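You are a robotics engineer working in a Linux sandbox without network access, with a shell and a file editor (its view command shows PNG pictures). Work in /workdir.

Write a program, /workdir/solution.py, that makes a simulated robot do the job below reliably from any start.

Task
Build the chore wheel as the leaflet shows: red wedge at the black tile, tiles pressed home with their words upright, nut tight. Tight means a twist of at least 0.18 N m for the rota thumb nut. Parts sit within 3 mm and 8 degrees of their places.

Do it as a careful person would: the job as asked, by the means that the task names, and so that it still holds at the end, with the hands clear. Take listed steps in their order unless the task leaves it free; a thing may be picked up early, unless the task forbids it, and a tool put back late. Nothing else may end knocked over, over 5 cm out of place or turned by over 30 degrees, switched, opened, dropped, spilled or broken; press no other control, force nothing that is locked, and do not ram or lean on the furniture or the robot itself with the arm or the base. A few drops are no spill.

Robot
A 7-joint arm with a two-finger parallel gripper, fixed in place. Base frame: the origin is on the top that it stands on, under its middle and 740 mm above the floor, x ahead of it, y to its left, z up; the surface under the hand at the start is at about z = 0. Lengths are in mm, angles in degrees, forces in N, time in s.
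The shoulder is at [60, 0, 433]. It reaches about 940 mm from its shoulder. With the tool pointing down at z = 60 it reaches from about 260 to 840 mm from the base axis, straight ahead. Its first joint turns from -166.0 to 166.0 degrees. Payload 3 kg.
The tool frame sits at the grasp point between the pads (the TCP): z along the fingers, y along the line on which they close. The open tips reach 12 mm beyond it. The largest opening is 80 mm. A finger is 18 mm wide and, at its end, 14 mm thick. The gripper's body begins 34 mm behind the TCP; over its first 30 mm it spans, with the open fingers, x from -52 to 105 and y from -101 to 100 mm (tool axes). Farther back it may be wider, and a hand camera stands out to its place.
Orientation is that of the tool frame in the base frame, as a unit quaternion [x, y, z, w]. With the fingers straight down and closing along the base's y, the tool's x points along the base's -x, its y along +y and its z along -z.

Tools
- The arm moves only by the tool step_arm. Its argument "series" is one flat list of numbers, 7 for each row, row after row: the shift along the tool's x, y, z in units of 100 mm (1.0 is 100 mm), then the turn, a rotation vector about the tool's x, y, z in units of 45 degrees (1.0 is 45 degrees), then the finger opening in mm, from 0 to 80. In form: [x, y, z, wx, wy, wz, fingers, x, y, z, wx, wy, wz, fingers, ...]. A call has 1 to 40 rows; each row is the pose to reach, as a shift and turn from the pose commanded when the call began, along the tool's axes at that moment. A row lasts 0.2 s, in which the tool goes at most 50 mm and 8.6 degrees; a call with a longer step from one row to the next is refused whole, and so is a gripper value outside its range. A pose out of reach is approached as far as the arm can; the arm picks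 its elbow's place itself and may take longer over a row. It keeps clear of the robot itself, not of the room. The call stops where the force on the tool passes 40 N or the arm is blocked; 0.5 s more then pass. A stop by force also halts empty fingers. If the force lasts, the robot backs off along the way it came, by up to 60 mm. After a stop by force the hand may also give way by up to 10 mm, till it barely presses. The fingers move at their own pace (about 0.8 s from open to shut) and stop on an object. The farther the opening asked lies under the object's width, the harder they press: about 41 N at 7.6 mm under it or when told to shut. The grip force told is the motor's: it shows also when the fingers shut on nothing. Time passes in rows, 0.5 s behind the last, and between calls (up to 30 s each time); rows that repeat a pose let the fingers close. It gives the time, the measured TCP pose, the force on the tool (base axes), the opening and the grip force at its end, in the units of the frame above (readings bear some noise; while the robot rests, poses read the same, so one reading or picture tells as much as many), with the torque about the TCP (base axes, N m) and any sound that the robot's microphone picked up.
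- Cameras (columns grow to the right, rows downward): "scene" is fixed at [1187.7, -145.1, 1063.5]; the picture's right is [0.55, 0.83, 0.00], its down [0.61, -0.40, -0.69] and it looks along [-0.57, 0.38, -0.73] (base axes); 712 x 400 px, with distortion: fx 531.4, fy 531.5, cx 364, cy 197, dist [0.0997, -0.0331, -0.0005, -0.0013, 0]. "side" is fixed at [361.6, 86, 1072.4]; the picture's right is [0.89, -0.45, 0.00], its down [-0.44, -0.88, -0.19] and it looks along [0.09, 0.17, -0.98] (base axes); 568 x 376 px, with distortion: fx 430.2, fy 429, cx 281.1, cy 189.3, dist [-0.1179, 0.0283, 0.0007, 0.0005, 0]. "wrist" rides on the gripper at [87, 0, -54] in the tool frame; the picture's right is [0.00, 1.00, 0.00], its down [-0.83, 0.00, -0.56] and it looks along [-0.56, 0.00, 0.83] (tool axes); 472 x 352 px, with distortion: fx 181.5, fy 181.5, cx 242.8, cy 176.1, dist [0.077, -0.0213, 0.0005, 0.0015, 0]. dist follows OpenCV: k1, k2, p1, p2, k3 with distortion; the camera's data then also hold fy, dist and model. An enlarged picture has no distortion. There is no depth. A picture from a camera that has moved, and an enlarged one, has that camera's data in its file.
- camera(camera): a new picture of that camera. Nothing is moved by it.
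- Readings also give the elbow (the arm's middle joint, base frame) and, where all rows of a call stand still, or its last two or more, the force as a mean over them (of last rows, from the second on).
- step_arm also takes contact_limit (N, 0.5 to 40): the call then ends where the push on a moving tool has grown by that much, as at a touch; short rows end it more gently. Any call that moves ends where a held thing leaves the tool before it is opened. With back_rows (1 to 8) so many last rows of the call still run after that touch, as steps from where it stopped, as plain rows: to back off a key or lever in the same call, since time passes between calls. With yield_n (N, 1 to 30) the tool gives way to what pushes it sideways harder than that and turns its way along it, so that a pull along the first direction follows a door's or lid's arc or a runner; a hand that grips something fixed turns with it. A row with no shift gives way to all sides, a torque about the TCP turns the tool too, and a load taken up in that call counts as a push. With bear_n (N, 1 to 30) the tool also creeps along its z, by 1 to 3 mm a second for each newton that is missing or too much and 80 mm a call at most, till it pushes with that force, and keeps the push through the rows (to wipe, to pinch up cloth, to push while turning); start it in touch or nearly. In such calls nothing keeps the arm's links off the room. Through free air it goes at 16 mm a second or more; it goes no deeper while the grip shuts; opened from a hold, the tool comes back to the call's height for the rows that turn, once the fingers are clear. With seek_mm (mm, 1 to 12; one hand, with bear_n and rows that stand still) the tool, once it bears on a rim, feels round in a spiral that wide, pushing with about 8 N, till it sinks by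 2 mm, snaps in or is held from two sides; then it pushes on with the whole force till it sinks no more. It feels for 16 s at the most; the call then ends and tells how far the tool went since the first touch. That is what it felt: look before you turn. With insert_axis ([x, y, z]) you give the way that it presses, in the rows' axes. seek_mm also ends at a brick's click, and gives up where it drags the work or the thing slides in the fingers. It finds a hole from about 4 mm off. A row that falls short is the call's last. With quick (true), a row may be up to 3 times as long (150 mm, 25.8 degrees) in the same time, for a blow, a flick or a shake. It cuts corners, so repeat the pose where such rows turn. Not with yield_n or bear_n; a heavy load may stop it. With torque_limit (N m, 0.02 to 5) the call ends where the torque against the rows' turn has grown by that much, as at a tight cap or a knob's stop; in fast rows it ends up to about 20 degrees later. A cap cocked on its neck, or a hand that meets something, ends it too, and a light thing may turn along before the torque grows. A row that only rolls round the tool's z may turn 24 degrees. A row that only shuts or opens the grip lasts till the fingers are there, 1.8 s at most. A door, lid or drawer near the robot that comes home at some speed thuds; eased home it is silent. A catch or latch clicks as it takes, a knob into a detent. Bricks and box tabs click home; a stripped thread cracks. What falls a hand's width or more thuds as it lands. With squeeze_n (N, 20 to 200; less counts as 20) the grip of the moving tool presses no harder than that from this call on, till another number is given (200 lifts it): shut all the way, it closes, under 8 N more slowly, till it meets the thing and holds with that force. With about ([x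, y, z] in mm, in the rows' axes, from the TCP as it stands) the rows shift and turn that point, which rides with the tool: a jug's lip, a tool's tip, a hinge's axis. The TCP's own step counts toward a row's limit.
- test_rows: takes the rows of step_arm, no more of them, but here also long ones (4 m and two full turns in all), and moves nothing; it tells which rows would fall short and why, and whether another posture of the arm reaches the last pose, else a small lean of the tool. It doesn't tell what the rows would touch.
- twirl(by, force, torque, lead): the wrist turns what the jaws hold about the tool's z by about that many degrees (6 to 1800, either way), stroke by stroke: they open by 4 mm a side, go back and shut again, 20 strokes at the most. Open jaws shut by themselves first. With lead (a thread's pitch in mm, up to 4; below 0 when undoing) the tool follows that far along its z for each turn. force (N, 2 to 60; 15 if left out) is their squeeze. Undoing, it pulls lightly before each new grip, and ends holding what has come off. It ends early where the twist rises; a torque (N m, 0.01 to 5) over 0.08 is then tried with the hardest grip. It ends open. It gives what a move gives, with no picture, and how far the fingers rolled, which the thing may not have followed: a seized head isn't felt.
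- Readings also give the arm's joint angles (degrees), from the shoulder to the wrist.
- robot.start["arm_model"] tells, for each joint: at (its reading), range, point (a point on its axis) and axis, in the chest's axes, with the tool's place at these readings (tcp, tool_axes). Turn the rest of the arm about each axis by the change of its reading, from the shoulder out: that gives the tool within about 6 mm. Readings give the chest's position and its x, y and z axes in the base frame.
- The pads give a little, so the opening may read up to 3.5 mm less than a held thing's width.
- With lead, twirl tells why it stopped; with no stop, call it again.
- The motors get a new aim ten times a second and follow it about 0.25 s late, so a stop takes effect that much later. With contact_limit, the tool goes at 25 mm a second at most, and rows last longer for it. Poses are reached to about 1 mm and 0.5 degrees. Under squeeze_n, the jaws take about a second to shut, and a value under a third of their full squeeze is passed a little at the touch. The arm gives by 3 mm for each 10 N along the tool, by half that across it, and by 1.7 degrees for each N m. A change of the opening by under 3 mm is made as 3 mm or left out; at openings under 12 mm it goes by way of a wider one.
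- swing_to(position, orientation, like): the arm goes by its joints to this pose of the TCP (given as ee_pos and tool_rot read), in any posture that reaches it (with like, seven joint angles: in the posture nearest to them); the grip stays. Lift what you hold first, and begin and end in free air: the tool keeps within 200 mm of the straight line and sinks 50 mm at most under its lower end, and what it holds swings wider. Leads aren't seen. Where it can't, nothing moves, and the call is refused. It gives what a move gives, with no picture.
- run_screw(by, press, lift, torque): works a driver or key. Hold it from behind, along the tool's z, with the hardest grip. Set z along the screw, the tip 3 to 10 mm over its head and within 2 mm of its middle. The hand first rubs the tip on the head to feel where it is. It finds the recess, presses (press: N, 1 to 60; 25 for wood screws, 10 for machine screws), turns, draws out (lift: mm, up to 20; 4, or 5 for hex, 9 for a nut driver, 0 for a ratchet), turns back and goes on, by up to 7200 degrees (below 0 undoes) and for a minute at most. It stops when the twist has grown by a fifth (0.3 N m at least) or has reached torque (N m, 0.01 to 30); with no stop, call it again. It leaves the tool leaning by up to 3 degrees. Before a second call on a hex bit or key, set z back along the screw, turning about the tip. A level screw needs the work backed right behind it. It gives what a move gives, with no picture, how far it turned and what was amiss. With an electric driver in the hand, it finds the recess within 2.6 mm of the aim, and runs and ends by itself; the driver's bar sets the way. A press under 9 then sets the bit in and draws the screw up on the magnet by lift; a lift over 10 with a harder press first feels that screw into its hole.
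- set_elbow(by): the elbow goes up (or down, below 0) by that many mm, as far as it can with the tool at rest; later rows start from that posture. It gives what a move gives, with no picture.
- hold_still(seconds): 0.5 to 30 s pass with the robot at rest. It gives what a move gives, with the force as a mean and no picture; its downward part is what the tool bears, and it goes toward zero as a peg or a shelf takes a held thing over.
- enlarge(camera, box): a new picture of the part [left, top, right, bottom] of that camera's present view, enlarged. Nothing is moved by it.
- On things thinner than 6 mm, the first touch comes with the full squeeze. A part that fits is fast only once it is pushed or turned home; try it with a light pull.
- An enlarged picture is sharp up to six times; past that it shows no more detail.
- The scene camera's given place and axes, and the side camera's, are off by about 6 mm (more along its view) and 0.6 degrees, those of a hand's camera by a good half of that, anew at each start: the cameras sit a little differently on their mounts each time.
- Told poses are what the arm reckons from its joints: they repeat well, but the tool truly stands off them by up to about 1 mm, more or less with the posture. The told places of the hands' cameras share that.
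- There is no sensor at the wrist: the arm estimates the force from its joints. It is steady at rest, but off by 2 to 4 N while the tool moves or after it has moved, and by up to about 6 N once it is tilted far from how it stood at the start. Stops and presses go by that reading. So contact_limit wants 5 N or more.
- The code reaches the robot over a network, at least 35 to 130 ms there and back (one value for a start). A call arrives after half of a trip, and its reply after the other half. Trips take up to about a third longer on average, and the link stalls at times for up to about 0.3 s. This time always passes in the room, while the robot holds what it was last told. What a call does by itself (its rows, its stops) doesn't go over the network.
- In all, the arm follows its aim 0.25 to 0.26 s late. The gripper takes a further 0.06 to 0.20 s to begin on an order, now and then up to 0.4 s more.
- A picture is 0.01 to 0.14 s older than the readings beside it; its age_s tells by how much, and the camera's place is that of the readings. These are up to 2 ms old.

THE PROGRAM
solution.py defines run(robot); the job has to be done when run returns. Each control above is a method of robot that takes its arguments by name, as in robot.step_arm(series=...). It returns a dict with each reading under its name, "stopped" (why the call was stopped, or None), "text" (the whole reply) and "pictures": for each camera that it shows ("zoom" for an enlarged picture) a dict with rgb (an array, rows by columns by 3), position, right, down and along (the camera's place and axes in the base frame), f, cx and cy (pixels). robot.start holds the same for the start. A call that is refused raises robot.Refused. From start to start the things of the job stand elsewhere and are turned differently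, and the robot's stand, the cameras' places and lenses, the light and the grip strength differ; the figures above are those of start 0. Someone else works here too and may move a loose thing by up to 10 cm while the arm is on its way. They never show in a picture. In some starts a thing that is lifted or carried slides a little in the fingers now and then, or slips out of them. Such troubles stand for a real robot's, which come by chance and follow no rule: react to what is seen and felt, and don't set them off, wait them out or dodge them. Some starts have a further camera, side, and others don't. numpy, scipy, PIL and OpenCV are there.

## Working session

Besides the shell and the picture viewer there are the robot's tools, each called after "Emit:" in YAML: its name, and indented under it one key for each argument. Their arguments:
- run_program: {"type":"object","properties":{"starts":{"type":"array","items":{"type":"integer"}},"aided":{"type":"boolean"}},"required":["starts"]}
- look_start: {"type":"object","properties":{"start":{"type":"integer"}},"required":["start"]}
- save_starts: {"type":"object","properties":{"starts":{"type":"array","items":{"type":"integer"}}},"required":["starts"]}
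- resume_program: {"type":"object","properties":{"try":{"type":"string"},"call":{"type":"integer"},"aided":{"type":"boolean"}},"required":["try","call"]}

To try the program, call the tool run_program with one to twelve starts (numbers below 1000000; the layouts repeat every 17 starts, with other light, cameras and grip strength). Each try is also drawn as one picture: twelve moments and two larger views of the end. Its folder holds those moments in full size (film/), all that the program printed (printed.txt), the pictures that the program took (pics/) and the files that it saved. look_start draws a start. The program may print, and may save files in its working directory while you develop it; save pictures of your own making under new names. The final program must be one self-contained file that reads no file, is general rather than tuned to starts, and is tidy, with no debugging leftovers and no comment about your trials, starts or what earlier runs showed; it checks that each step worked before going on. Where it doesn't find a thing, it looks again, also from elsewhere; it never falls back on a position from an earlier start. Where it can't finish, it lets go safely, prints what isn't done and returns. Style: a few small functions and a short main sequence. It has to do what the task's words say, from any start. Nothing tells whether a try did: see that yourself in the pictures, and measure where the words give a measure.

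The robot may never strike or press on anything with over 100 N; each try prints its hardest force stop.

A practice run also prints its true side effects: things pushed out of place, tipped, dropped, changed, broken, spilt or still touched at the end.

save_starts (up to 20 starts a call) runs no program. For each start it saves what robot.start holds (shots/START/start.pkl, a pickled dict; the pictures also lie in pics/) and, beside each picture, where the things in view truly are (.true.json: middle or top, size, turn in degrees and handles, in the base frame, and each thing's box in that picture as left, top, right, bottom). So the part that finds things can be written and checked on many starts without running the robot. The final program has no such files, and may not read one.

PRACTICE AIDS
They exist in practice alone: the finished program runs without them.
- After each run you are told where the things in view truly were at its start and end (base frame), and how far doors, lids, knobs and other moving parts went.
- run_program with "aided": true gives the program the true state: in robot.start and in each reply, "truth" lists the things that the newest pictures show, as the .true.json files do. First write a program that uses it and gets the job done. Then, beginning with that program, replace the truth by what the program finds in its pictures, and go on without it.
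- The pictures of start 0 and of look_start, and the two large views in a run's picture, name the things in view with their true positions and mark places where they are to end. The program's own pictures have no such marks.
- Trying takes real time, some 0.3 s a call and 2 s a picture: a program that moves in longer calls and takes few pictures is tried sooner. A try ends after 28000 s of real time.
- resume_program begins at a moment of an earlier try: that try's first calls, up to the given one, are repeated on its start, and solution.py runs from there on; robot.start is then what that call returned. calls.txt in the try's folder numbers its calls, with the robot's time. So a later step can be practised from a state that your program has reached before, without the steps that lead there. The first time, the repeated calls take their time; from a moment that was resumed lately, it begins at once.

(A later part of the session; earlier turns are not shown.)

```bash
cd /workdir && cp -r src src_v7 && wc -l src/*.py && cat src/d_job.py
```

```text
   78 src/a2_parts.py
  225 src/a_geom.py
   87 src/b2_find.py
  129 src/b_vision.py
  201 src/c_arm.py
  650 src/d_job.py
   14 src/e_main.py
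   37 src/z_collect.py
   75 src/z_dev.py
   33 src/z_e1.py
   15 src/z_exp.py
   56 src/z_log.py
   69 src/z_nut.py
 1669 total


# ---------------------------------------------------------------- what is where

FINDING_ORDER = sorted(ORDER, key=lambda name: (name in ("black tile", "nut"), name != "disc"))
SEARCH_SPOTS = [(x, y) for y in (10, -170, 130) for x in (-270, 270, 0)]
LEVELS = 3, BOARD_TOP, 38
WHEEL = "spacer", "disc", "wedge", "cap", "nut"


def pivot_at(pose, point):
    return frame(apply(pose, np.array(point, float)))


class World:
    """What is known of the board, the wheel's spin on it, and the loose, held and built parts."""

    def __init__(self, arm):
        self.arm, self.board, self.leaflet, self.spin = arm, None, None, 0
        self.loose, self.last_seen, self.built, self.held = {}, {}, [], None
        self.touched, self.found_empty = "", []

    def seat(self, name):
        return self.board @ at(yaw=0 if "tile" in name else self.spin) @ PARTS[name].seat

    def note(self, name, pose):
        """Notes where a loose part lies; the leaflet must stand behind it."""
        self.loose[name], self.last_seen[name.split(",")[0]] = pose, apply(pose, np.r_[PARTS[name].handle, 0])
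        across, towards = (inv(self.leaflet) @ pose)[:2, 3]
        self.leaflet = self.leaflet @ at(0, max(0, towards - 130) * (abs(across) < 180))

    def missing(self):
        return [name for name in ORDER if name not in self.built]

    def assembly(self, *kinds, without=None):
        """The board with all that is built on it, or just the built things of these kinds."""
        shape = Shape().add(BOARD.shape, np.eye(4)) if not kinds or "board" in kinds else Shape()
        for name in self.built:
            if name != without and (not kinds or name.split()[-1] in kinds):
                shape.add(PARTS[name].shape, inv(self.board) @ self.seat(name))
        return shape

    def clearance(self, tool, opening, skip):
        """The room between the hand and all that is known, but for one loose part."""
        points = apply(tool, hand_points(opening))
        things = [(self.assembly(), self.board), (LEAFLET, self.leaflet)]
        things += [(PARTS[name].shape, pose) for name, pose in self.loose.items() if name != skip]
        rooms = [shape.distance(apply(inv(pose), points)) for shape, pose in things]
        return min(STAND.distance(points) - 4, 8 * (points[:, 2].min() + 0.5), *rooms)

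    def height(self, name):
        """How far the held part's underside is above its seat: under its handle, or at a tile's highest corner."""
        points = oblong(56, 24) if "tile" in name else [PARTS[name].handle]
        return max((inv(self.seat(name)) @ self.arm.pose @ self.held @ at(*point))[2, 3] for point in points)

    # ------------------------------------------------------------ the board

    def board_spots(self):
        """Where to look for the board: where it was, where the fixed cameras suggest, and all round."""
        if self.board is not None:
            yield self.board[:3, 3] * [1, 1, 0]
        view = View(self.arm.robot.camera(camera="scene")["pictures"]["scene"])
        guesses = [refine([view], BOARD.shape, guess, [4, 4, 5, 0.3, 0.3, 2])
                   for _, guess in sightings(view, BOARD, np.array([200, 0, 0]), 900, 4)]
        for pose, _ in sorted(guesses, key=lambda guess: -guess[1])[:3]:
            yield pose[:3, 3] * [1, 1, 0]
        for bearing in (0, 35, -35, 70, -70):
            yield np.r_[SHOULDER, 0] + 450 * at(yaw=bearing)[:3, 0]

    def find_board(self, name=None):
        for side, spot in enumerate(self.board_spots()):
            view = self.arm.overlook(spot, side)
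            for _, guess in sightings(view, BOARD, spot, 300, 2.5) if view else []:
                pose, support = refine([view], self.assembly("board", "tile"), guess, [4, 4, 3, 0.2, 0.2, 2],
                                       blockers=self.in_hand(name) + [(self.assembly(*WHEEL), guess)])
                if support > 0.6:
                    old = np.eye(4) if self.board is None else self.board
                    self.board = at(*pose[:2, 3], old[2, 3], yaw_of(pose) - yaw_of(old)) @ frame(axes=old[:3, :3])
                    if self.leaflet is None:
                        moved = 30 < norm(spot - self.board[:3, 3]) < 125
                        self.leaflet = frame(spot, self.board[:3, :3]) if moved else self.board
                    return self.see_wheel([view], name, range(-60, 61, 15))
        raise Trouble("the board was not found")

    def calibrate(self):
        """Finds the board's exact pose and the camera's true place on the hand, from several sides."""
        arm, views = self.arm, []
        bearing = polar(self.board)[1]
        for turn, lean, height in ((0, 25, 190), (-75, 5, 190), (-20, 0, 115), (70, 10, 130), (150, 5, 170)):
            arm.travel(outward(tool_at(self.board[:3, 3] + [0, 0, height], bearing + turn, lean), 330))
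            views.append(arm.look())

        def poses_for(values):
            board = self.board @ twist(values[:6])
            return [view.pose @ inv(view.pose @ twist(values[6:])) @ board for view in views]

        values, support = fit(views, BOARD.shape, poses_for, [4, 4, 0.25, 0.05, 0.05, 1, 3, 3, 4, 0.3, 0.3, 0.3],
                              shares=(1, 0.6, 0.3, 0.15, 0, 0, 0))
        if support < 0.55:
            raise Trouble("the board was not made out")
        self.board, arm.camera = self.board @ twist(values[:6]), arm.camera @ twist(values[6:])

    def in_hand(self, name):
        return [] if self.held is None else [(PARTS[name].shape, self.arm.pose @ self.held)]

    def see_wheel(self, views, name, turns=(0,)):
        """Measures the wheel's spin; gives the shift by which it sits off the stud's axis."""
        if "disc" not in self.built:
            return np.eye(4)
        wheel, middle = self.assembly("disc", "wedge"), pivot_at(self.board, (0, 0, 40))
        blockers = self.in_hand(name) + [(self.assembly("cap", "nut"), self.board)]
        fits = [refine(views, wheel, self.board @ at(yaw=turn), [0.4, 0.4, 0.4, 0.2, 0.2, 6], middle, blockers)
                for turn in turns]
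        pose, _ = max(fits, key=lambda one: one[1] - gap(self.board, one[0])[1] / 1000)
        turn = yaw_of(inv(self.board) @ pose)
        self.spin += turn
        return pose @ inv(self.board @ at(yaw=turn))

    def see_board(self, name, views):
        """Measures the board anew, most of all at this part's seat; gives what see_wheel gives."""
        part = PARTS[name]
        blockers = self.in_hand(name) + [(self.assembly(*WHEEL), self.board)]
        board, support = refine(views, self.assembly("board", "tile"), self.board, [3, 3, 1, 0.15, 0.15, 1.5],
                                pivot_at(self.seat(name), (*part.handle, part.entry)), blockers)
        if 0 < support < 0.5:
            raise Trouble("the board is not where it was")
        self.board = board
        return self.see_wheel(views, name)

    # ------------------------------------------------------------ the parts

    def examine(self, name, guess, doubt):
        """A close look for a loose part near the guess: how surely it is there (0: not at all), its pose, the view."""
        part = PARTS[name]
        view = self.arm.look(apply(guess, part.corners(4 * doubt)))
        middle = guess @ at(*part.handle, part.face)
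        pose, support = refine([view], part.shape, guess, [doubt, doubt, 0.8, 0.1, 0.1, 4], middle)
        if support < (0.55 if "nut" in name else 0.68):
            tipped, rival = refine([view], part.shape, guess, [doubt, doubt, 6, 8, 8, 4], middle)
            pose, support = (tipped, rival) if rival > support + 0.12 else (pose, support)
        if part.word:
            pose = max((pose, pose @ at(yaw=180)), key=lambda way: likeness_at(view, part, way))
        least = 0.4 if part.word else 0.55 if name in ORDER else 0.62 if "nut" in name else 0.7
        shows = support > least and likeness_at(view, part, pose) > 0.58 and (name in ORDER or self.could_lie(name, pose))
        marked = 1 if part.word else 0.1 * (name in ("cap, upside down", "nut, upside down"))
        return shows * (support + marked), pose, view

    def recognise(self, name, guess, doubt):
        """Notes the part's pose, and gives the view, if it is near the guess."""
        sure, pose, view = self.examine(name, guess, doubt)
        self.loose.pop(name, None)
        if not sure:
            return self.found_empty.append(guess)
        self.note(name, pose)
        return view

    def could_lie(self, name, pose):
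        """Whether the part would rest on something there, clear of all else, and is not just an empty socket."""
        middle = pose @ at(*PARTS[name].handle, 6)
        things = [(PARTS[other].shape, place) for other, place in self.loose.items() if other != name]
        things.append((self.assembly(), self.board))
        room, behind = (min(shape.distance((inv(place) @ middle)[None, :3, 3]) for shape, place in some)
                        for some in (things, [(LEAFLET, self.leaflet @ at(0, 25)), (LEAFLET, self.leaflet @ at(0, 200))]))
        socket = name not in ORDER and gap(pose, self.seat("black tile"))[0] < 12
        rests = pose[2, 3] < 10 or room < 20 and (pose[2, 3] < 30 or gap(middle, self.board)[0] < 90)
        return min(room, behind) > 0 and rests and not socket

    def forms(self, name):
        """The ways in which to look for a part; a nut on its side would look too much like other things."""
        tipped = TIPPED.get(name, []) if self.touched.startswith(name) else []
        return [name] + [form for form in tipped if form != "nut, on its side"]

    def survey(self, spot, side=0, wanted=None):
        """Looks down on the spot and notes the loose parts that lie round it."""
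        view = self.arm.overlook(spot * [1, 1, 0], side)
        if view is None:
            return
        self.loose = {name: pose for name, pose in self.loose.items() if norm(self.last_seen[name.split(",")[0]] - spot) > 130}
        for name in (name for name in FINDING_ORDER if name not in self.loose and name not in self.built):
            levels = LEVELS if name == wanted else LEVELS[:1]
            found = [(form, *self.examine(form, guess, 2.5)) for form in self.forms(name) for level in levels
                     for score, guess in sightings(view, PARTS[form], np.r_[spot[:2], level], SIGHT, 1.5)
                     if score > 0.55 and self.could_lie(form, guess)]
            form, sure, pose, _ = max(found, key=lambda one: one[1], default=[0] * 4)
            if sure > 0.63 or sure and all(gap(pose, empty)[0] > 15 for empty in self.found_empty):
                self.note(form, pose)

    def find(self, name):
        """Looks for a loose part where it was last seen, and then all round the board; tells how it lies."""
        spots = [apply(self.board, np.array([x, y, 0])) for x, y in SEARCH_SPOTS]
        near = self.last_seen.get(name, self.board[:3, 3])
        forms, self.arm.opening = {name, *TIPPED.get(name, [])}, 80
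        for side, spot in enumerate([near, near] + sorted(spots, key=lambda spot: norm(spot - near))):
            if not forms & {*self.loose}:
                self.survey(spot, side, name)
        if not forms & {*self.loose}:
            raise Trouble("it was not found")
        return min(forms & {*self.loose})

    def see_held(self, name):
        """Measures how the part sits in the fingers: as it did, unless it fits much better elsewhere."""
        arm, part = self.arm, PARTS[name]
        if arm.width < 5:
            raise Trouble("it is not in the fingers")
        guess, blockers = arm.pose @ self.held, [(self.assembly(), self.board)]
        if arm.hidden_share(part, guess, arm.pose) > 0.7:
            return
        for margin in (7, 25):
            views = [arm.look(apply(guess, part.corners(margin)))]
            (pose, support), (slid, rival) = (refine(views, part.shape, guess, spreads, arm.pose, blockers) for spreads in (
                [0.4, 0.8, 0.4, 0.5, 0.7, 0.7], margin * np.array([0.25, 0.1, 0.3, 0.15, 0.5, 0.5])))
            if max(support, rival) > (0.6 if margin < 10 else 0.5):
                self.held = inv(arm.pose) @ (slid if rival > support + 0.07 * (gap(guess, pose)[1] < 1.7) else pose)
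                return
        raise Trouble("it was not made out in the fingers")

    def see_seat(self, name):
        """Measures the board in a wide and a close picture of the part's seat; gives the wheel's shift and the views."""
        part, seat = PARTS[name], self.seat(name)
        points = PARTS["disc"].corners(4) if "wedge" in name else part.corners(15)
        views = [self.arm.look(), self.arm.look(np.vstack([apply(raised(seat, z), points) for z in (0, part.entry)]))]
        return self.see_board(name, views), views

    def shows_seated(self, name, views, slack=0):
        """Whether the views show the part true to its seat, and at most the slack above it."""
        part, guess, within = PARTS[name], raised(self.seat(name), slack / 2), 2.2 + slack / 2
        middle, blockers = guess @ at(*part.handle), [(self.assembly(without=name), self.board)]
        pose, support = refine(views, part.shape, guess, [1, 1, min(within, 4), 3, 3, 3], middle, blockers)
        off = untwist(inv(middle) @ pose @ at(*part.handle))
        true = norm(off[3:5]) < 4.5 and abs(off[5]) < 5 and support > 0.58 if part.period else norm(off[3:5]) < 9
        return support > 0.5 and norm(off[:2]) < 2.6 and abs(off[2]) < within and true

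    def sits(self, name, slack=0):
        """Looks, from two sides if in doubt, whether the part sits in its seat."""
        views = []
        for _ in range(2):
            if views or self.arm.aim[2, 3] > 240:
                self.arm.look_from_aside(self.last_seen[name])
            views += self.see_seat(name)[1]
            if self.shows_seated(name, views, slack):
                return True
        return False

    def wedges_sit(self):
        """Whether all wedges are still in their pockets; those that are not count as missing again."""
        _, views = self.see_seat("red wedge")
        strays = [name for name in self.built if "wedge" in name and not (self.shows_seated(name, views) or self.sits(name))]
        self.built = [name for name in self.built if name not in strays]
        return not strays


# ---------------------------------------------------------------- the job

CARRY_HEIGHT, TRIES = 100, 12
HELD_UPRIGHT = "cap", "nut"
RESTS = [(100, 55), (-100, 55), (100, 105), (-100, 105)]


def strain(tool):
    """How awkward the wrist's turn is at this pose of the tool."""
    _, bearing, _, yaw = polar(tool)
    return max(0, abs(yaw - bearing - 45) - 100) / 10 + abs(wrap(yaw - bearing)) / 200


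def grasp_on(part, yaw, lean=0):
< truncated lines 281-332 >
...ake hold of it")

    def pick(self, name, only=None):
        arm, part = self.arm, PARTS[name]
        expected, (grasp, width) = self.loose[name], self.choose_grasp(name, only)
        self.tried, arm.opening = self.tried + [expected @ grasp], 80
        arm.travel(way_up(expected @ grasp, 110)[-1])
        view = self.recognise(name, expected, 4)
        if view is None or max(gap(expected @ grasp, self.loose[name] @ grasp)) > 12:
            raise Trouble("it is not where it was")
        pose, arm.opening, self.touched = self.loose.pop(name), width + 11, name
        arm.go(straight(arm.aim, backed(pose @ grasp, 55), backed(pose @ grasp, 25), step=15))
        arm.feel(pose @ grasp, 4)
        arm.follow([arm.aim], settle=2)
        if gap(arm.pose, pose @ grasp)[0] > min(2 + 2 * len(self.tried), 9):
            raise Trouble("the fingers met something")
        pose, _ = refine([view, arm.look(apply(pose, part.corners(7)))], part.shape, pose, [1, 1, 0.6, 0.1, 0.1, 1])
        arm.grip(0)
        if abs(arm.width - width + 1) > 4:
            raise Trouble("the fingers missed it")
        self.held, self.taken_from = inv(arm.pose) @ pose, pose
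        self.tried, self.failures, self.felt_home, arm.heard = [], 0, False, ""

    def let_go(self, rise=60):
        arm = self.arm
        arm.grip(arm.width + 10)
        self.held = None
        arm.follow([raised(arm.aim, 4)], settle=0)
        arm.go([raised(arm.aim, rise - 4)], within=12)
        arm.grip(80)

    def put_down(self, name, place):
        """Sets the held part down there by touch, and lets it come to rest between the fingers."""
        goal = place @ inv(self.held)
        self.arm.travel(raised(goal, 15))
        self.arm.feel(raised(goal, -8), 1.5)
        self.held, self.arm.opening = None, self.arm.width + 5
        self.arm.follow([self.arm.aim], settle=15)
        self.let_go(60 if STAND.distance(raised(goal, 60)[None, :3, 3]) > 110 else 8)
        self.note(name, place)

    # ------------------------------------------------------------ putting in place

    def choose_place(self, name, places):
        """The best of the places to bring the held part to."""
        def cost(place):
            goal = place @ inv(self.held)
            away = abs(wrap(yaw_of(goal) - yaw_of(self.leaflet) - 90)) if tilt_of(goal) > 10 else 180
            return strain(goal) + max(0, 6 - self.clearance(goal, self.arm.width + 8, name)) / 2 + max(0, 80 - away) / 40

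        for place in sorted(places, key=cost):
            goal = place @ inv(self.held)
            hover = raised(goal, CARRY_HEIGHT - place[2, 3])
            if self.arm.reaches(route(self.arm.aim, hover, hover[2, 3]) + straight(hover, goal)):
                return place
        raise Trouble("there is no way to its place")

    def bring(self, name):
        """Carries the held part to just above where it begins to fit."""
        arm, part = self.arm, PARTS[name]
        turns = [at(yaw=turn) for turn in range(0, 360, part.period or 15)]
        turn = inv(self.seat(name)) @ self.choose_place(name, [self.seat(name) @ turn for turn in turns])
        out = 5 if "wedge" in name else 0

        def tool(height, out=0):
            return self.seat(name) @ at(0, out, height) @ turn @ inv(self.held)

        high = tool(CARRY_HEIGHT - part.seat[2, 3], out)
        arm.travel(high, high[2, 3])
        self.see_board(name, [arm.look()])
        if part.period == 360:
            arm.go(straight(arm.aim, tool(part.entry + 28, out), step=15))
        self.see_held(name)
        play, _ = self.see_seat(name)
        low, lowest = (np.eye(4) if name == "nut" else play) @ [tool(part.entry + 6, out), tool(part.entry + 3)]
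        self.last_seen[name] = apply(self.seat(name), np.r_[part.handle, 0])
        arm.go(straight(arm.aim, low, step=10) + straight(low, lowest, step=2), within=0.45)

    def insert(self, name):
        """Lowers the held part into its seat, feeling for the way in wherever it catches.

        The cap grips the hub and would shake the wheel, so it is only pushed straight, firmer each time."""
        arm, rest = self.arm, PARTS[name].rest
        for attempt in range(4):
            firmer = attempt if name == "cap" else 0
            if attempt and not firmer:
                arm.follow([arm.aim], settle=1, bear_n=8, seek_mm=3, insert_axis=(-arm.pose[2, :3]).tolist())
            arm.feel(raised(arm.pose, rest - 1 - 1.2 * firmer - self.height(name)), 1.4, 8 + 3 * firmer)
            self.see_held(name)
            if self.height(name) < rest + 2:
                return
        raise Trouble("it does not go in")

    def sway_home(self, name):
        """Pushes the cap the last bit; swaying takes its hole past the stud's shoulder under little force."""
        arm, middle = self.arm, self.arm.pose
        for stroke in range(9):
            if self.height(name) > 0.6:
                sway, sink = 3 * at(yaw=67 * stroke)[:2, 0], middle[2, 3] - arm.pose[2, 3] + 2 + 0.3 * stroke
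                arm.follow([at(*sway * np.sin(k * np.pi / 6), -sink) @ middle for k in range(1, 13)], settle=1)

    def press(self):
        """Pushes down till the tile snaps home; tells whether it has."""
        arm = self.arm
        for limit in (22, 34):
            if "snap" not in arm.heard:
                arm.follow(straight(arm.aim, raised(arm.aim, -16), step=1.2), contact_limit=limit)
        return "snap" in arm.heard

    def press_with_tips(self, name):
        arm = self.arm
        arm.grip(0)
        arm.go([tool_at(apply(self.seat(name), np.array([0, 0, PARTS[name].face + 20])), yaw_of(arm.aim))])
        self.press()
        self.let_go()

    def fit_in(self, name):
        self.bring(name)
        self.insert(name)
        if name == "nut":
            return self.run_down()
        if name == "cap":
            self.sway_home(name)
        self.felt_home = "tile" not in name or self.press()
        self.let_go()

    def rests(self):
        """The free corners of the board, each turned every way."""
        rests = [self.board @ at(x, y, BOARD_TOP, yaw) for x, y in RESTS for yaw in range(0, 360, 15)]
        return [rest for rest in rests if all(gap(rest, pose)[0] > 65 for pose in self.loose.values())]

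    def set_aside(self, name, places):
        self.taken_from = self.choose_place(name, places)
        self.put_down(name, self.taken_from)

    def roll_over(self, form):
        """Takes a tipped part with the hand leaning far, from a corner of the board, and rolls it onto its next side."""
        part = PARTS[form]
        grasp, width = at(0, 3) @ grasp_on(part, 90, 55), part.grips[0][1]

        def handy(place):
            return self.clearance(place @ grasp, width + 10, form) > 1 and self.arm.reaches(route(self.arm.aim, place @ grasp))

        if self.loose[form][2, 3] < 10 or not handy(self.loose[form]):
            self.pick(form)
            self.set_aside(form, filter(handy, self.rests()))
        self.pick(form, [(grasp, width)])
        _, depth, height = part.corners().max(0)
        roll = at(0, 4, depth + 3) @ twist([0, 0, 0, 75, 0, 0]) @ at(z=-height / 2)
        self.set_aside(form, [rest @ roll for rest in self.rests() if handy(rest)])
        return self.loose.pop(form) @ inv(roll)

    def stand_up(self, name):
        """Finds the part, and rolls it over till it stands upright."""
        for _ in range(3):
            form = self.find(name)
            if form == name:
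                return
            upside_down, on_its_side = TIPPED[name]
            if form == upside_down:
                self.note(on_its_side, self.roll_over(upside_down))
            self.roll_over(on_its_side)
        raise Trouble("it does not stand up")

    def take_off(self, name):
        """Lifts the part off the stud again."""
        if name in self.built:
            self.survey(self.board[:3, 3], wanted=self.missing()[0])
            self.built.remove(name)
        if self.held is None and self.sits(name, 4):
            if name == "nut":
                self.run_up()
            else:
                self.loose[name] = self.seat(name)
                self.pick(name)
        if self.held is not None:
            self.set_aside(name, self.rests())

    # ------------------------------------------------------------ the wheel and its nut

    def straighten_wheel(self, within):
        """Turns the wheel by the red wedge's knob till that wedge is at the black tile."""
        arm, red = self.arm, PARTS["red wedge"]
        for _ in range(3):
            if abs(self.spin) < within:
                return
            seat = self.seat("red wedge")
            grasp = min((raised(grasp_on(red, yaw), 2) for yaw in (90, 270)), key=lambda grasp: strain(seat @ grasp))
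            arm.opening = 26
            arm.travel(raised(seat @ grasp, 50))
            self.see_seat("red wedge")
            arm.feel(self.seat("red wedge") @ grasp, 3)
            arm.grip(0)
            spins = np.linspace(self.spin, 0, int(abs(self.spin) / 2) + 2)
            arm.follow([self.board @ at(yaw=spin) @ red.seat @ grasp for spin in spins], contact_limit=12)
            self.spin = yaw_of(inv(self.board) @ arm.pose @ inv(grasp))
            self.let_go()
            self.see_seat("red wedge")
        if abs(self.spin) > 7:
            raise Trouble("the wheel does not turn into place")

    def run_down(self):
        """Turns the nut down the stud till it is snug."""
        arm, self.held = self.arm, None
        for _ in range(4):
            self.felt_home = arm.twirl(1080, SNUG)
            if self.felt_home or arm.width < 35:
                break
        arm.unwind()

    def run_up(self):
        """Turns the nut up and off the stud."""
        arm = self.arm
        self.reach_for_nut()
        for _ in range(4):
            arm.twirl(-1080, 1)
            if arm.width < 35:
                self.held, self.touched, arm.opening = inv(grasp_on(PARTS["nut"], 0)), "nut", 0
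                arm.unwind()
                return self.see_held("nut")
        raise Trouble("it does not come off")

    def reach_for_nut(self, height=0):
        """Lowers the open jaws round the nut on the stud."""
        arm, grasp = self.arm, raised(grasp_on(PARTS["nut"], polar(self.board)[1] - yaw_of(self.board)), height)
        arm.opening = 44
        arm.travel(raised(self.seat("nut") @ grasp, 50))
        self.see_seat("nut")
        arm.go(straight(arm.aim, raised(self.seat("nut") @ grasp, 20), step=15))
        arm.feel(self.seat("nut") @ grasp)

    def tighten(self, name):
        """Turns the snug nut till its twist is tight, and a little on with a grip too light to strip it."""
        arm = self.arm
        self.reach_for_nut()
        tight = any(arm.twirl(120, TIGHT) for _ in range(5))
        arm.grip(0, squeeze_n=32)
        arm.follow([arm.aim @ at(yaw=turn) for turn in range(2, 13, 2)])
        arm.grip(44)
        arm.unwind()
        if not (tight and self.sits(name) and abs(self.spin) < 8) or "crack" in arm.heard:
            raise Trouble("it is not tight with the wheel in place")

    # ------------------------------------------------------------ the steps, and trying again

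    def is_home(self, name):
        """Whether a part let go at its seat sits there; a tile gets the press, the nut the turns that it lacks."""
        seat = apply(self.seat(name), np.r_[PARTS[name].handle, 0])
        if self.held is not None or norm((self.last_seen.get(name, np.inf) - seat)[:2]) > 40:
            return False
        if self.felt_home and self.sits(name):
            return True
        if name == "cap":
            self.recognise(name, raised(self.seat(name), PARTS[name].entry - 6), 2)
            return name not in self.loose and self.sits(name, 1.5)
        if name == "nut" and self.sits(name, 10):
            self.reach_for_nut(5)
            self.run_down()
        elif "tile" in name and self.sits(name, 2.5):
            self.press_with_tips(name)
        elif self.felt_home or name == "nut" or "tile" in name:
            return False
        return self.sits(name)

    def add(self, name):
        if self.is_home(name):
            return self.built.append(name)
        if self.held is None:
            if name in ("cap", "nut") and not self.wedges_sit():
                return
            if name == "nut":
                self.straighten_wheel(3)
            self.stand_up(name)
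            self.pick(name)
        if name in HELD_UPRIGHT and tilt_of(self.held) > 8:
            self.set_aside(name, self.rests())
            self.pick(name)
        self.fit_in(name)
        if not self.is_home(name):
            raise Trouble("it does not sit in its place")
        self.built.append(name)

    def back_out(self, name):
        """Comes clear of the work, and notes whether the part is still in the fingers."""
        arm = self.arm
        arm.follow([arm.aim], settle=2)
        if self.held is not None:
            pose = arm.pose @ self.held
            self.last_seen[name] = apply(pose, np.r_[PARTS[name].handle, 0])
            if arm.width < 5:
                self.held = None
            elif gap(pose, self.board)[0] < 160 and pose[2, 3] < CARRY_HEIGHT:
                arm.feel(raised(arm.pose, CARRY_HEIGHT - pose[2, 3]), 5, 15)
        if self.held is None and arm.opening == 0:
            arm.grip(arm.width + 10)

    def recover(self, name):
        self.back_out(name)
        self.failures += 1
        if self.held is not None and (self.failures > 1 or name == "disc" or name != self.touched):
            self.put_down(self.touched, self.taken_from)
            del self.loose[self.touched]
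        self.arm.unwind()
        self.find_board(name)

    def keep_trying(self, step, *name):
        for attempt in range(TRIES):
            try:
                if attempt and name:
                    self.recover(*name)
                return step(*name)
            except (Trouble, self.arm.robot.Refused) as trouble:
                print(*name or ["setting up"], "-", trouble)
        raise Trouble("gave up")

    def build(self):
        """Adds the parts in their order; nut and cap come off again for a wedge that has left its pocket."""
        for _ in range(len(ORDER) + 12):
            for cover in ("nut", "cap"):
                if cover in self.built and "wedge" in self.missing()[0]:
                    self.keep_trying(self.take_off, cover)
            self.keep_trying(self.add, self.missing()[0])
            if not self.missing():
                self.keep_trying(self.tighten, "nut")
                if self.wedges_sit():
                    return
        raise Trouble("the wedges do not stay in place")

    def stand_clear(self):
        """Sets down what is still held and takes the hand up out of the way."""
        self.back_out(self.touched)
        if self.held is not None:
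            self.put_down(self.touched, self.taken_from)
        self.arm.unwind()
```

```bash
cd /workdir && cat src/c_arm.py src/e_main.py
```

```text
# ---------------------------------------------------------------- the arm

OVERLOOK, SIGHT = 300, 230
PITCH, SNUG, TIGHT = 1.25, 0.15, 0.22


def raised(pose, by):
    return at(z=by) @ pose


def backed(pose, by):
    return pose @ at(z=-by)


def polar(pose):
    """Radius, bearing and height about the shoulder, and the tool's yaw within the wrist's range."""
    x, y = pose[:2, 3] - SHOULDER
    bearing = np.degrees(np.arctan2(y, x))
    return np.array([np.hypot(x, y), bearing, pose[2, 3], bearing + 45 + wrap(yaw_of(pose) - bearing - 45)])


def outward(pose, least):
    """The pose, moved out from the shoulder if it lies nearer than that."""
    radius, bearing, _, _ = polar(pose)
    return at(*max(0, least - radius) * at(yaw=bearing)[:2, 0]) @ pose


def straight(start, *goals, step=30):
    way = [start]
    for goal in goals:
        distance, angle = gap(way[-1], goal)
        count = int(max(distance / step, angle / 7)) + 1
        way += [between(way[-1], goal, k / count) for k in range(1, count + 1)]
    return way[1:]


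def arc(a, b):
    """An eased way round the robot's base from a to b."""
    start, end = polar(a), polar(b)
    leans = [frame(axes=(at(yaw=-yaw_of(pose)) @ pose)[:3, :3]) for pose in (a, b)]
    turn = abs(end[3] - start[3]) + gap(*leans)[1]
    count = int(max(gap(a, b)[0] / 24, turn / 5.2)) + 2
    way = []
    for time in np.arange(1, count + 1) / count:
        share = time - 0.4 * np.sin(2 * np.pi * time) / (2 * np.pi)
        radius, bearing, height, yaw = start + share * (end - start)
        way.append(at(*SHOULDER + radius * at(yaw=bearing)[:2, 0], height, yaw) @ between(*leans, share))
    return way


def way_up(pose, height):
    """Up from a pose near the table, and out from whatever the tool leans under and from the robot's body."""
    way = [raised(pose, 10)]
    if tilt_of(pose) > 10 and STAND.distance(raised(pose, 85 - pose[2, 3])[None, :3, 3]) < 130 > pose[2, 3] + 30:
        way.append(backed(way[-1], 60))
    for level, radius in ((130, 0), (165, 320), (height, 350)):
        way.append(outward(raised(way[-1], max(min(level, height) - way[-1][2, 3], 0)), radius))
        if height < level + 15:
            return way


def route(start, goal, height=130):
    """Up to the height, or along at a high start's height, round to the goal, and down."""
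    height = max(height, min(start[2, 3], OVERLOOK) if start[2, 3] > 250 else 0)
    out, back = ([pose] if pose[2, 3] > height - 25 else way_up(pose, height) for pose in (start, goal))
    return straight(start, *out) + arc(out[-1], back[-1]) + straight(*back[::-1], goal)


class Arm:
    """Moves in the base frame, and pictures of the hand's camera."""

    def __init__(self, robot):
        self.robot, self.opening, self.heard = robot, 80, ""
        self.read(robot.start)
        self.aim = self.pose
        self.lens = robot.start["pictures"]["wrist"]
        self.camera = inv(self.pose) @ View(self.lens).pose

    def read(self, reply):
        self.reply, self.width = reply, reply["width"]
        self.pose = frame(reply["ee_pos"], Rotation.from_quat(reply["tool_rot"]).as_matrix())
        self.heard += "".join(line for line in reply["text"].splitlines() if line.startswith("heard"))
        return reply

    def rows(self, way):
        series, last = [], np.zeros(3)
        for pose in way:
            six = untwist(inv(self.aim) @ pose)
            axis = six[3:] / (norm(six[3:]) + 1e-9)
            last = min((six[3:] + turn * axis for turn in (0, -360, 360)), key=lambda same: norm(same - last))
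            series += [*(six[:3] / 100).tolist(), *(last / 45).tolist(), float(self.opening)]
        return series

    def reaches(self, way):
        kept = way[::-max(3, len(way) // 40 + 1)][::-1]
        try:
            return "every row is in reach" in self.robot.test_rows(series=self.rows(kept))["text"]
        except self.robot.Refused:
            return False

    def follow(self, way, settle=3, **options):
        """Runs through the poses and lets the arm settle; tells why it stopped early, if it did."""
        poses = straight(self.aim, *way, step=45) + way[-1:] * settle
        for first in range(0, len(poses), 40):
            part = poses[first:first + 40]
            stopped = self.read(self.robot.step_arm(series=self.rows(part), **options))["stopped"]
            short = "out of reach" in self.reply["text"]
            self.aim = self.pose if stopped or short or "bear_n" in options else part[-1]
            if stopped and "left the tool" in stopped:
                raise Trouble("it slipped out of the fingers")
            if stopped or short:
                return stopped

    def go(self, way, within=3):
        """A move through free air."""
        for _ in range(3):
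            stopped = self.follow(way)
            if stopped:
                raise Trouble(stopped)
            self.aim = between(self.aim, self.pose, 1 if gap(self.aim, self.pose)[0] > 1.2 else 0.4)
            miss = gap(self.pose, way[-1])[0]
            if miss < within:
                return
            way = way[np.argmin([sum(gap(self.pose, pose)) for pose in way]) + 2:] or way[-1:]
        if miss > 4:
            raise Trouble("the arm fell short")

    def feel(self, target, step=3, limit=7):
        """Goes straight towards the target, slowly, till it is there or a touch holds it up."""
        for _ in range(6):
            before = self.pose
            stopped = self.follow(straight(self.aim, target, step=step), settle=0, contact_limit=limit)
            if not stopped or gap(before, self.pose)[0] < 1:
                break

    def grip(self, opening, **options):
        self.opening = min(opening, 80)
        self.follow([self.aim], settle=1, **options)

    def travel(self, goal, height=130, within=3):
        self.go(route(self.aim, goal, height), within)

    def unwind(self):
        """Rises, and swings wrist and elbow back into their easy posture, with the tool pointing down."""
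        self.go(straight(self.aim, *way_up(self.aim, 165)), within=25)
        radius, bearing, height, _ = polar(self.aim)
        goal = tool_at((*SHOULDER + np.clip(radius, 320, 620) * at(yaw=bearing)[:2, 0], min(height, 220)), bearing)
        turn = Rotation.from_matrix(goal[:3, :3]).as_quat()
        with contextlib.suppress(self.robot.Refused):
            self.read(self.robot.swing_to(position=goal[:3, 3].tolist(), orientation=turn.tolist(),
                                          like=[float(bearing), 15, 0, 140, 0, 25, 0]))
            self.aim = self.pose

    def ease_shoulder(self):
        if abs(self.reply["joint angles"][2]) > 60 or abs(self.reply["joint angles"][4]) > 100:
            self.unwind()

    def twirl(self, by, torque):
        """Turns the nut in the jaws; tells whether the twist has risen to the torque."""
        self.read(self.robot.twirl(by=by, force=15, torque=torque, lead=PITCH if by > 0 else -PITCH))
        self.aim, self.opening = self.pose, self.width
        return "rose to the torque" in self.reply["text"]

    def hidden_share(self, part, pose, tool):
        """How much of the part the robot's stand hides from the hand's camera."""
        return STAND.hides(apply(pose, part.corners()), (tool @ self.camera)[:3, 3], 0).mean()

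    def look_from_aside(self, spot):
        """Takes the hand over the spot, turned well away from how it stands."""
        radius, bearing, _, _ = polar(frame(spot))
        yaws = bearing + np.array([-20, 100] if radius > 280 else [70, 135])
        self.travel(outward(tool_at((*spot[:2], 150), max(yaws, key=lambda yaw: abs(yaw - polar(self.aim)[3]))), 320))

    def overlook(self, spot, side=0):
        """A picture of the table round the spot from high above, or None if the arm cannot get there."""
        stances = [(0, 28), (80, 28), (150, 28), (-70, 28)]
        self.ease_shoulder()
        for turn, lean in stances[side % 4:] + stances[:side % 4] + [(0, 0)]:
            tool = tool_at((0, 0, 0), polar(frame(spot))[1] + turn, lean)
            eye = tool @ self.camera
            sight = eye[:3, :3] @ [0, -0.15, 1]
            tool[:3, 3] = spot + sight / sight[2] * (OVERLOOK - spot[2] + eye[2, 3]) - eye[:3, 3]
            if STAND.distance(apply(tool, hand_points(80))) > 40 and self.reaches(route(self.aim, tool, OVERLOOK)):
                self.travel(tool, OVERLOOK, within=10)
                return self.look(spot + np.c_[circle(SIGHT, corners=8), np.zeros(8)])

    def look(self, points=None):
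        """An enlarged picture of the hand's camera that takes in the points, or nearly all it sees."""
        size = np.array(self.lens["rgb"].shape[1::-1])
        low, high = np.zeros(2), size * [1, 0.84]
        if points is not None:
            pixels = project(self.lens, apply(inv(self.pose @ self.camera), points))
            low, high = pixels.min(0).clip(0, size), pixels.max(0).clip(0, size)
        half = size * np.clip(((high - low) / size).max(), 1 / 6, 0.84) / 2
        middle = ((low + high) / 2).clip(half, size - half)
        reply = self.robot.enlarge(camera="wrist", box=[int(v) for v in (*middle - half, *middle + half)])
        view = View(reply["pictures"]["zoom"], [(hand_shape(self.width + 2.5), self.pose), (STAND, np.eye(4))])
        view.pose = self.pose @ self.camera
        return view


def run(robot):
    job = Job(Arm(robot))
    try:
        job.keep_trying(job.set_up)
        job.build()
        print("The chore wheel is built and its nut is tight.")
    except (Trouble, robot.Refused) as trouble:
        print(f"Not done ({trouble}):", ", ".join(job.missing()) or "tightening the nut")
    try:
        job.stand_clear()
    except (Trouble, robot.Refused) as trouble:
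        print("The hand could not be taken clear:", trouble)
```

```bash
cd /workdir && sed -n 275,340p src/d_job.py; cat src/z_log.py; cat sl.sh ex.sh chk.py
```

```text
        self.taken_from, self.felt_home = None, False
        self.tried, self.failures = [], 0

    def set_up(self):
        self.find_board()
        self.calibrate()
        for x, y in SEARCH_SPOTS[:2]:
            self.survey(apply(self.board, np.array([x, y, 0])))

    # ------------------------------------------------------------ picking up

    def grasp_cost(self, name, grasp, width):
        part, start = PARTS[name], self.loose[name]
        room = self.clearance(start @ grasp, width + 10, name)
        if room <= 0:
            return np.inf
        near, far = (self.arm.hidden_share(part, start, tool) for tool in (start @ grasp, way_up(start @ grasp, 110)[-1]))
        cost = tilt_of(grasp) / 20 + strain(start @ grasp) + max(0, 8 - room) / 2 + near + 8 * far
        cost += 12 * any(self.clearance(backed(start @ grasp, back), width + 10, name) < 1.5 for back in (14, 28, 42, 56))
        cost += 6 * (name in HELD_UPRIGHT and tilt_of(grasp) > 1)
        cost += sum(2 for tool in self.tried if max(gap(tool, start @ grasp)) < 18)
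        if part.period == 360:
            goal = self.seat(name) @ grasp
            cost += strain(goal) / 2 + 10 * (self.clearance(goal, width + 8, name) < 0)
            cost += 2 * self.arm.hidden_share(part, self.seat(name), goal)
            cost += width / 8 * (abs(wrap(yaw_of(grasp) - 90, 180)) > 1)
        return cost

    def choose_grasp(self, name, only=None):
        """The tool's pose on the part and the part's width there: clear of all else, and within reach."""
        part = PARTS[name]
        options = only or [(grasp_on(part, yaw, lean), width) for yaw, width in part.grips
                           for lean in ((42, 47) if name == "spacer" else (0, 20, 33, 40, 47))]
        costs = np.array([self.grasp_cost(name, *option) for option in options])
        self.arm.ease_shoulder()
        for grasp, width in (options[k] for k in np.argsort(costs) if costs[k] < np.inf):
            way = route(self.arm.aim, self.loose[name] @ grasp)
            if part.period == 360:
                way += route(way[-1], self.seat(name) @ grasp)
            if self.arm.reaches(way):
                return grasp, width
        del self.loose[name]
        raise Trouble("there is no way to take hold of it")

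    def pick(self, name, only=None):
        arm, part = self.arm, PARTS[name]
        expected, (grasp, width) = self.loose[name], self.choose_grasp(name, only)
        self.tried, arm.opening = self.tried + [expected @ grasp], 80
        arm.travel(way_up(expected @ grasp, 110)[-1])
        view = self.recognise(name, expected, 4)
        if view is None or max(gap(expected @ grasp, self.loose[name] @ grasp)) > 12:
            raise Trouble("it is not where it was")
        pose, arm.opening, self.touched = self.loose.pop(name), width + 11, name
        arm.go(straight(arm.aim, backed(pose @ grasp, 55), backed(pose @ grasp, 25), step=15))
        arm.feel(pose @ grasp, 4)
        arm.follow([arm.aim], settle=2)
        if gap(arm.pose, pose @ grasp)[0] > min(2 + 2 * len(self.tried), 9):
            raise Trouble("the fingers met something")
        pose, _ = refine([view, arm.look(apply(pose, part.corners(7)))], part.shape, pose, [1, 1, 0.6, 0.1, 0.1, 1])
        arm.grip(0)
        if abs(arm.width - width + 1) > 4:
            raise Trouble("the fingers missed it")
        self.held, self.taken_from = inv(arm.pose) @ pose, pose
        self.tried, self.failures, self.felt_home, arm.heard = [], 0, False, ""

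    def let_go(self, rise=60):


np.set_printoptions(precision=2,suppress=True,linewidth=200)
import pickle, sys, builtins
def _log(*a,file=None):
    builtins.print(*a,file=file or open('log.txt','a'))
def print(*a):
    builtins.print(*a); _log('!!',*a)
_n=[0]; _job=[None]; _now=[None]
def _who(k=2):
    f=sys._getframe(k); out=[]
    while f and len(out)<3 and f.f_code.co_name not in ('run','keep_trying','add','build'):
        if not f.f_code.co_name.startswith(('_','<')): out.append(f.f_code.co_name)
        f=f.f_back
    return '<'.join(out)
def _S(s): return (s.solids,s.edges)
_refine=refine
def refine(views,shape,guess,spreads,pivot=None,blockers=(),**kw):
    r=_refine(views,shape,guess,spreads,pivot,blockers,**kw); _n[0]+=1
    pv=guess if pivot is None else pivot
    def pic(p): return {**p,'rgb':cv2.imencode('.png',p['rgb'])[1]}
    pickle.dump(dict(views=[(pic(v.picture),v.pose,getattr(v,'width',80),v.hand[0][1] if v.hand else None,None) for v in views],shape=_S(shape),guess=guess,spreads=spreads,pivot=pivot,blockers=[(_S(s),p) for s,p in blockers],kw=kw,result=r),open(f'fit{_n[0]:03d}.pkl','wb'))
    _log(f'  [{_n[0]}]',_who(),untwist(inv(pv)@r[0]@inv(guess)@pv),round(r[1],2))
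    return r
_look=Arm.look
def _look2(self,*a,**k):
    v=_look(self,*a,**k); v.width=self.width; return v
Arm.look=_look2
_read=Arm.read
def _read2(self,reply):
    _read(self,reply); job=_job[0]; who=_who()
    if job:
        extra=[l for l in reply['text'].split('\n') if l.split(':')[0] not in ('clock','ee_pos','tool_rot','force','wrist_torque','width','grasp_force','joint angles','elbow','chest position','chest axes','mean force') and not l.startswith('joints allow')]
        rel=''
        if job.held is not None and _now[0] and ',' not in _now[0]:
            part=PARTS[_now[0]]; H=at(*part.handle); rel=untwist(inv(job.seat(_now[0])@H)@self.pose@job.held@H)
        if extra or not who.startswith('follow<go') or (len(rel) and norm(rel[:2])<2 and rel[2]<part.entry+5):
            _log('   ',who.replace('follow<',''),rel if len(rel) else self.pose[:3,3],'F',reply['force'],'w',reply['width'],'j',[round(reply['joint angles'][k]) for k in (2,4,5,6)],'t',reply['clock'],' | '.join(extra)[:300].replace('the force on the tool changed by as much as was asked; the commanded pose now lies on the row\'s line, as far along as the tool got','touch'))
    return reply
Arm.read=_read2
def _wrap(cls,name,after):
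    f=getattr(cls,name)
    def _g(self,*a,**k):
        if isinstance(self,World): _job[0]=self
        r=f(self,*a,**k); after(self,r,*a); return r
    setattr(cls,name,_g)
def _cg(self,r,name,*a):
    _now[0]=name; g,w=r; _log('GRASP',name,'yaw',round(yaw_of(g)),'lean',round(tilt_of(g)),w,polar(self.loose[name]@g),'t',self.arm.reply['clock'])
_wrap(Job,'choose_grasp',_cg)
_wrap(World,'examine',lambda s,r,name,g,d: _log('SEEN' if r[0] else 'NOT SEEN',name,r[1][:3,3].round(1),round(yaw_of(r[1])),round(tilt_of(r[1])),'sure %.2f like %.2f'%(r[0],likeness_at(r[2],PARTS[name],r[1]))))
_wrap(World,'find_board',lambda s,r,*a: _log('BOARD',s.board[:3,3],yaw_of(s.board),'spin',s.spin))
_wrap(World,'calibrate',lambda s,r: _log('CALIB',s.board[:3,3],yaw_of(s.board),s.arm.camera[:3,3]))
_wrap(World,'sits',lambda s,r,name,*a: (_log('SEATED' if r else 'NOT SEATED',name,'spin',round(s.spin,1),'t',s.arm.reply['clock']),_log('STATE',repr((s.board.tolist(),float(s.spin),s.arm.camera.tolist(),s.leaflet.tolist(),{k:v.tolist() for k,v in s.loose.items()})),file=open('state.txt','a'))))
_wrap(World,'wedges_sit',lambda s,r: _log('WEDGES',r,s.missing()))
_wrap(Job,'tighten',lambda s,r,n: _log('TIGHT',s.board[:3,3],round(yaw_of(s.board),1),'spin',round(s.spin,1)))
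_wrap(Arm,'overlook',lambda s,r,spot,*a: _log('OVERLOOK',spot,r is not None,'t',s.reply['clock']))
grep -E "SEEN|GRASP|SEATED|OVERLOOK|WEDGES|!!|TIGHT|grip<pick|feel<put|left the" runs/$1/log.txt | sed 's/array//; s/np.float[0-9]*//g; s/stopped in row//' | cut -c1-${3:-130} | head -${2:-50}
# ex.sh dir pattern [n]: examine scores
grep -E "SEEN $2|!!" -B2 runs/$1/log.txt | grep -E "SEEN $2|!!|examine" | sed -E 's/^ +\[([0-9]+)\] examine\S* .*\] ([0-9.]+)$/[\1]\2/' | tr '\n' ' ' | sed -E 's/(like [0-9.]+) /\1\n/g; s/ +/ /g' | cut -c1-150 | head -${3:-40}
# chk.py rundir... : insert heights and events per part
import re,sys
for d in sys.argv[1:]:
    L=open(f'runs/{d}/log.txt').read().split('\n'); out=[]
    for l in L:
        if l.startswith('GRASP'):
            m=re.match(r'GRASP (.*) yaw (\S+) lean (\S+)',l); out.append(f'| {m.group(1)[:3]}{m.group(1)[-2:]}/{m.group(3)}')
        m=re.match(r'\s+(feel<insert|insert)\S* \[([^\]]*)\]',l)
        if m:
            v=[float(x) for x in m.group(2).split()]
            s=('S' if m.group(1)=='insert' else '')+f'{v[2]:.1f}'
            if not(out and s[0]!='S' and re.match(r'-?\d',out[-1]) and abs(float(out[-1])-v[2])<0.5): out.append(s)
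        m=re.search(r'fingers rolled: (\d+)',l)
        if m: out.append('tw'+m.group(1)+('R' if 'rose' in l else ''))
        if l.startswith('!!'): out.append('<<'+l[3:40]+'>>')
        if l.startswith('NOT SEATED'): out.append('['+l[:16]+']')
        if l.startswith('NOT SEEN'): out.append('?')
        if l.startswith('TIGHT'): out.append('spin '+l.split()[-1])
    print(d,' '.join(out))
```

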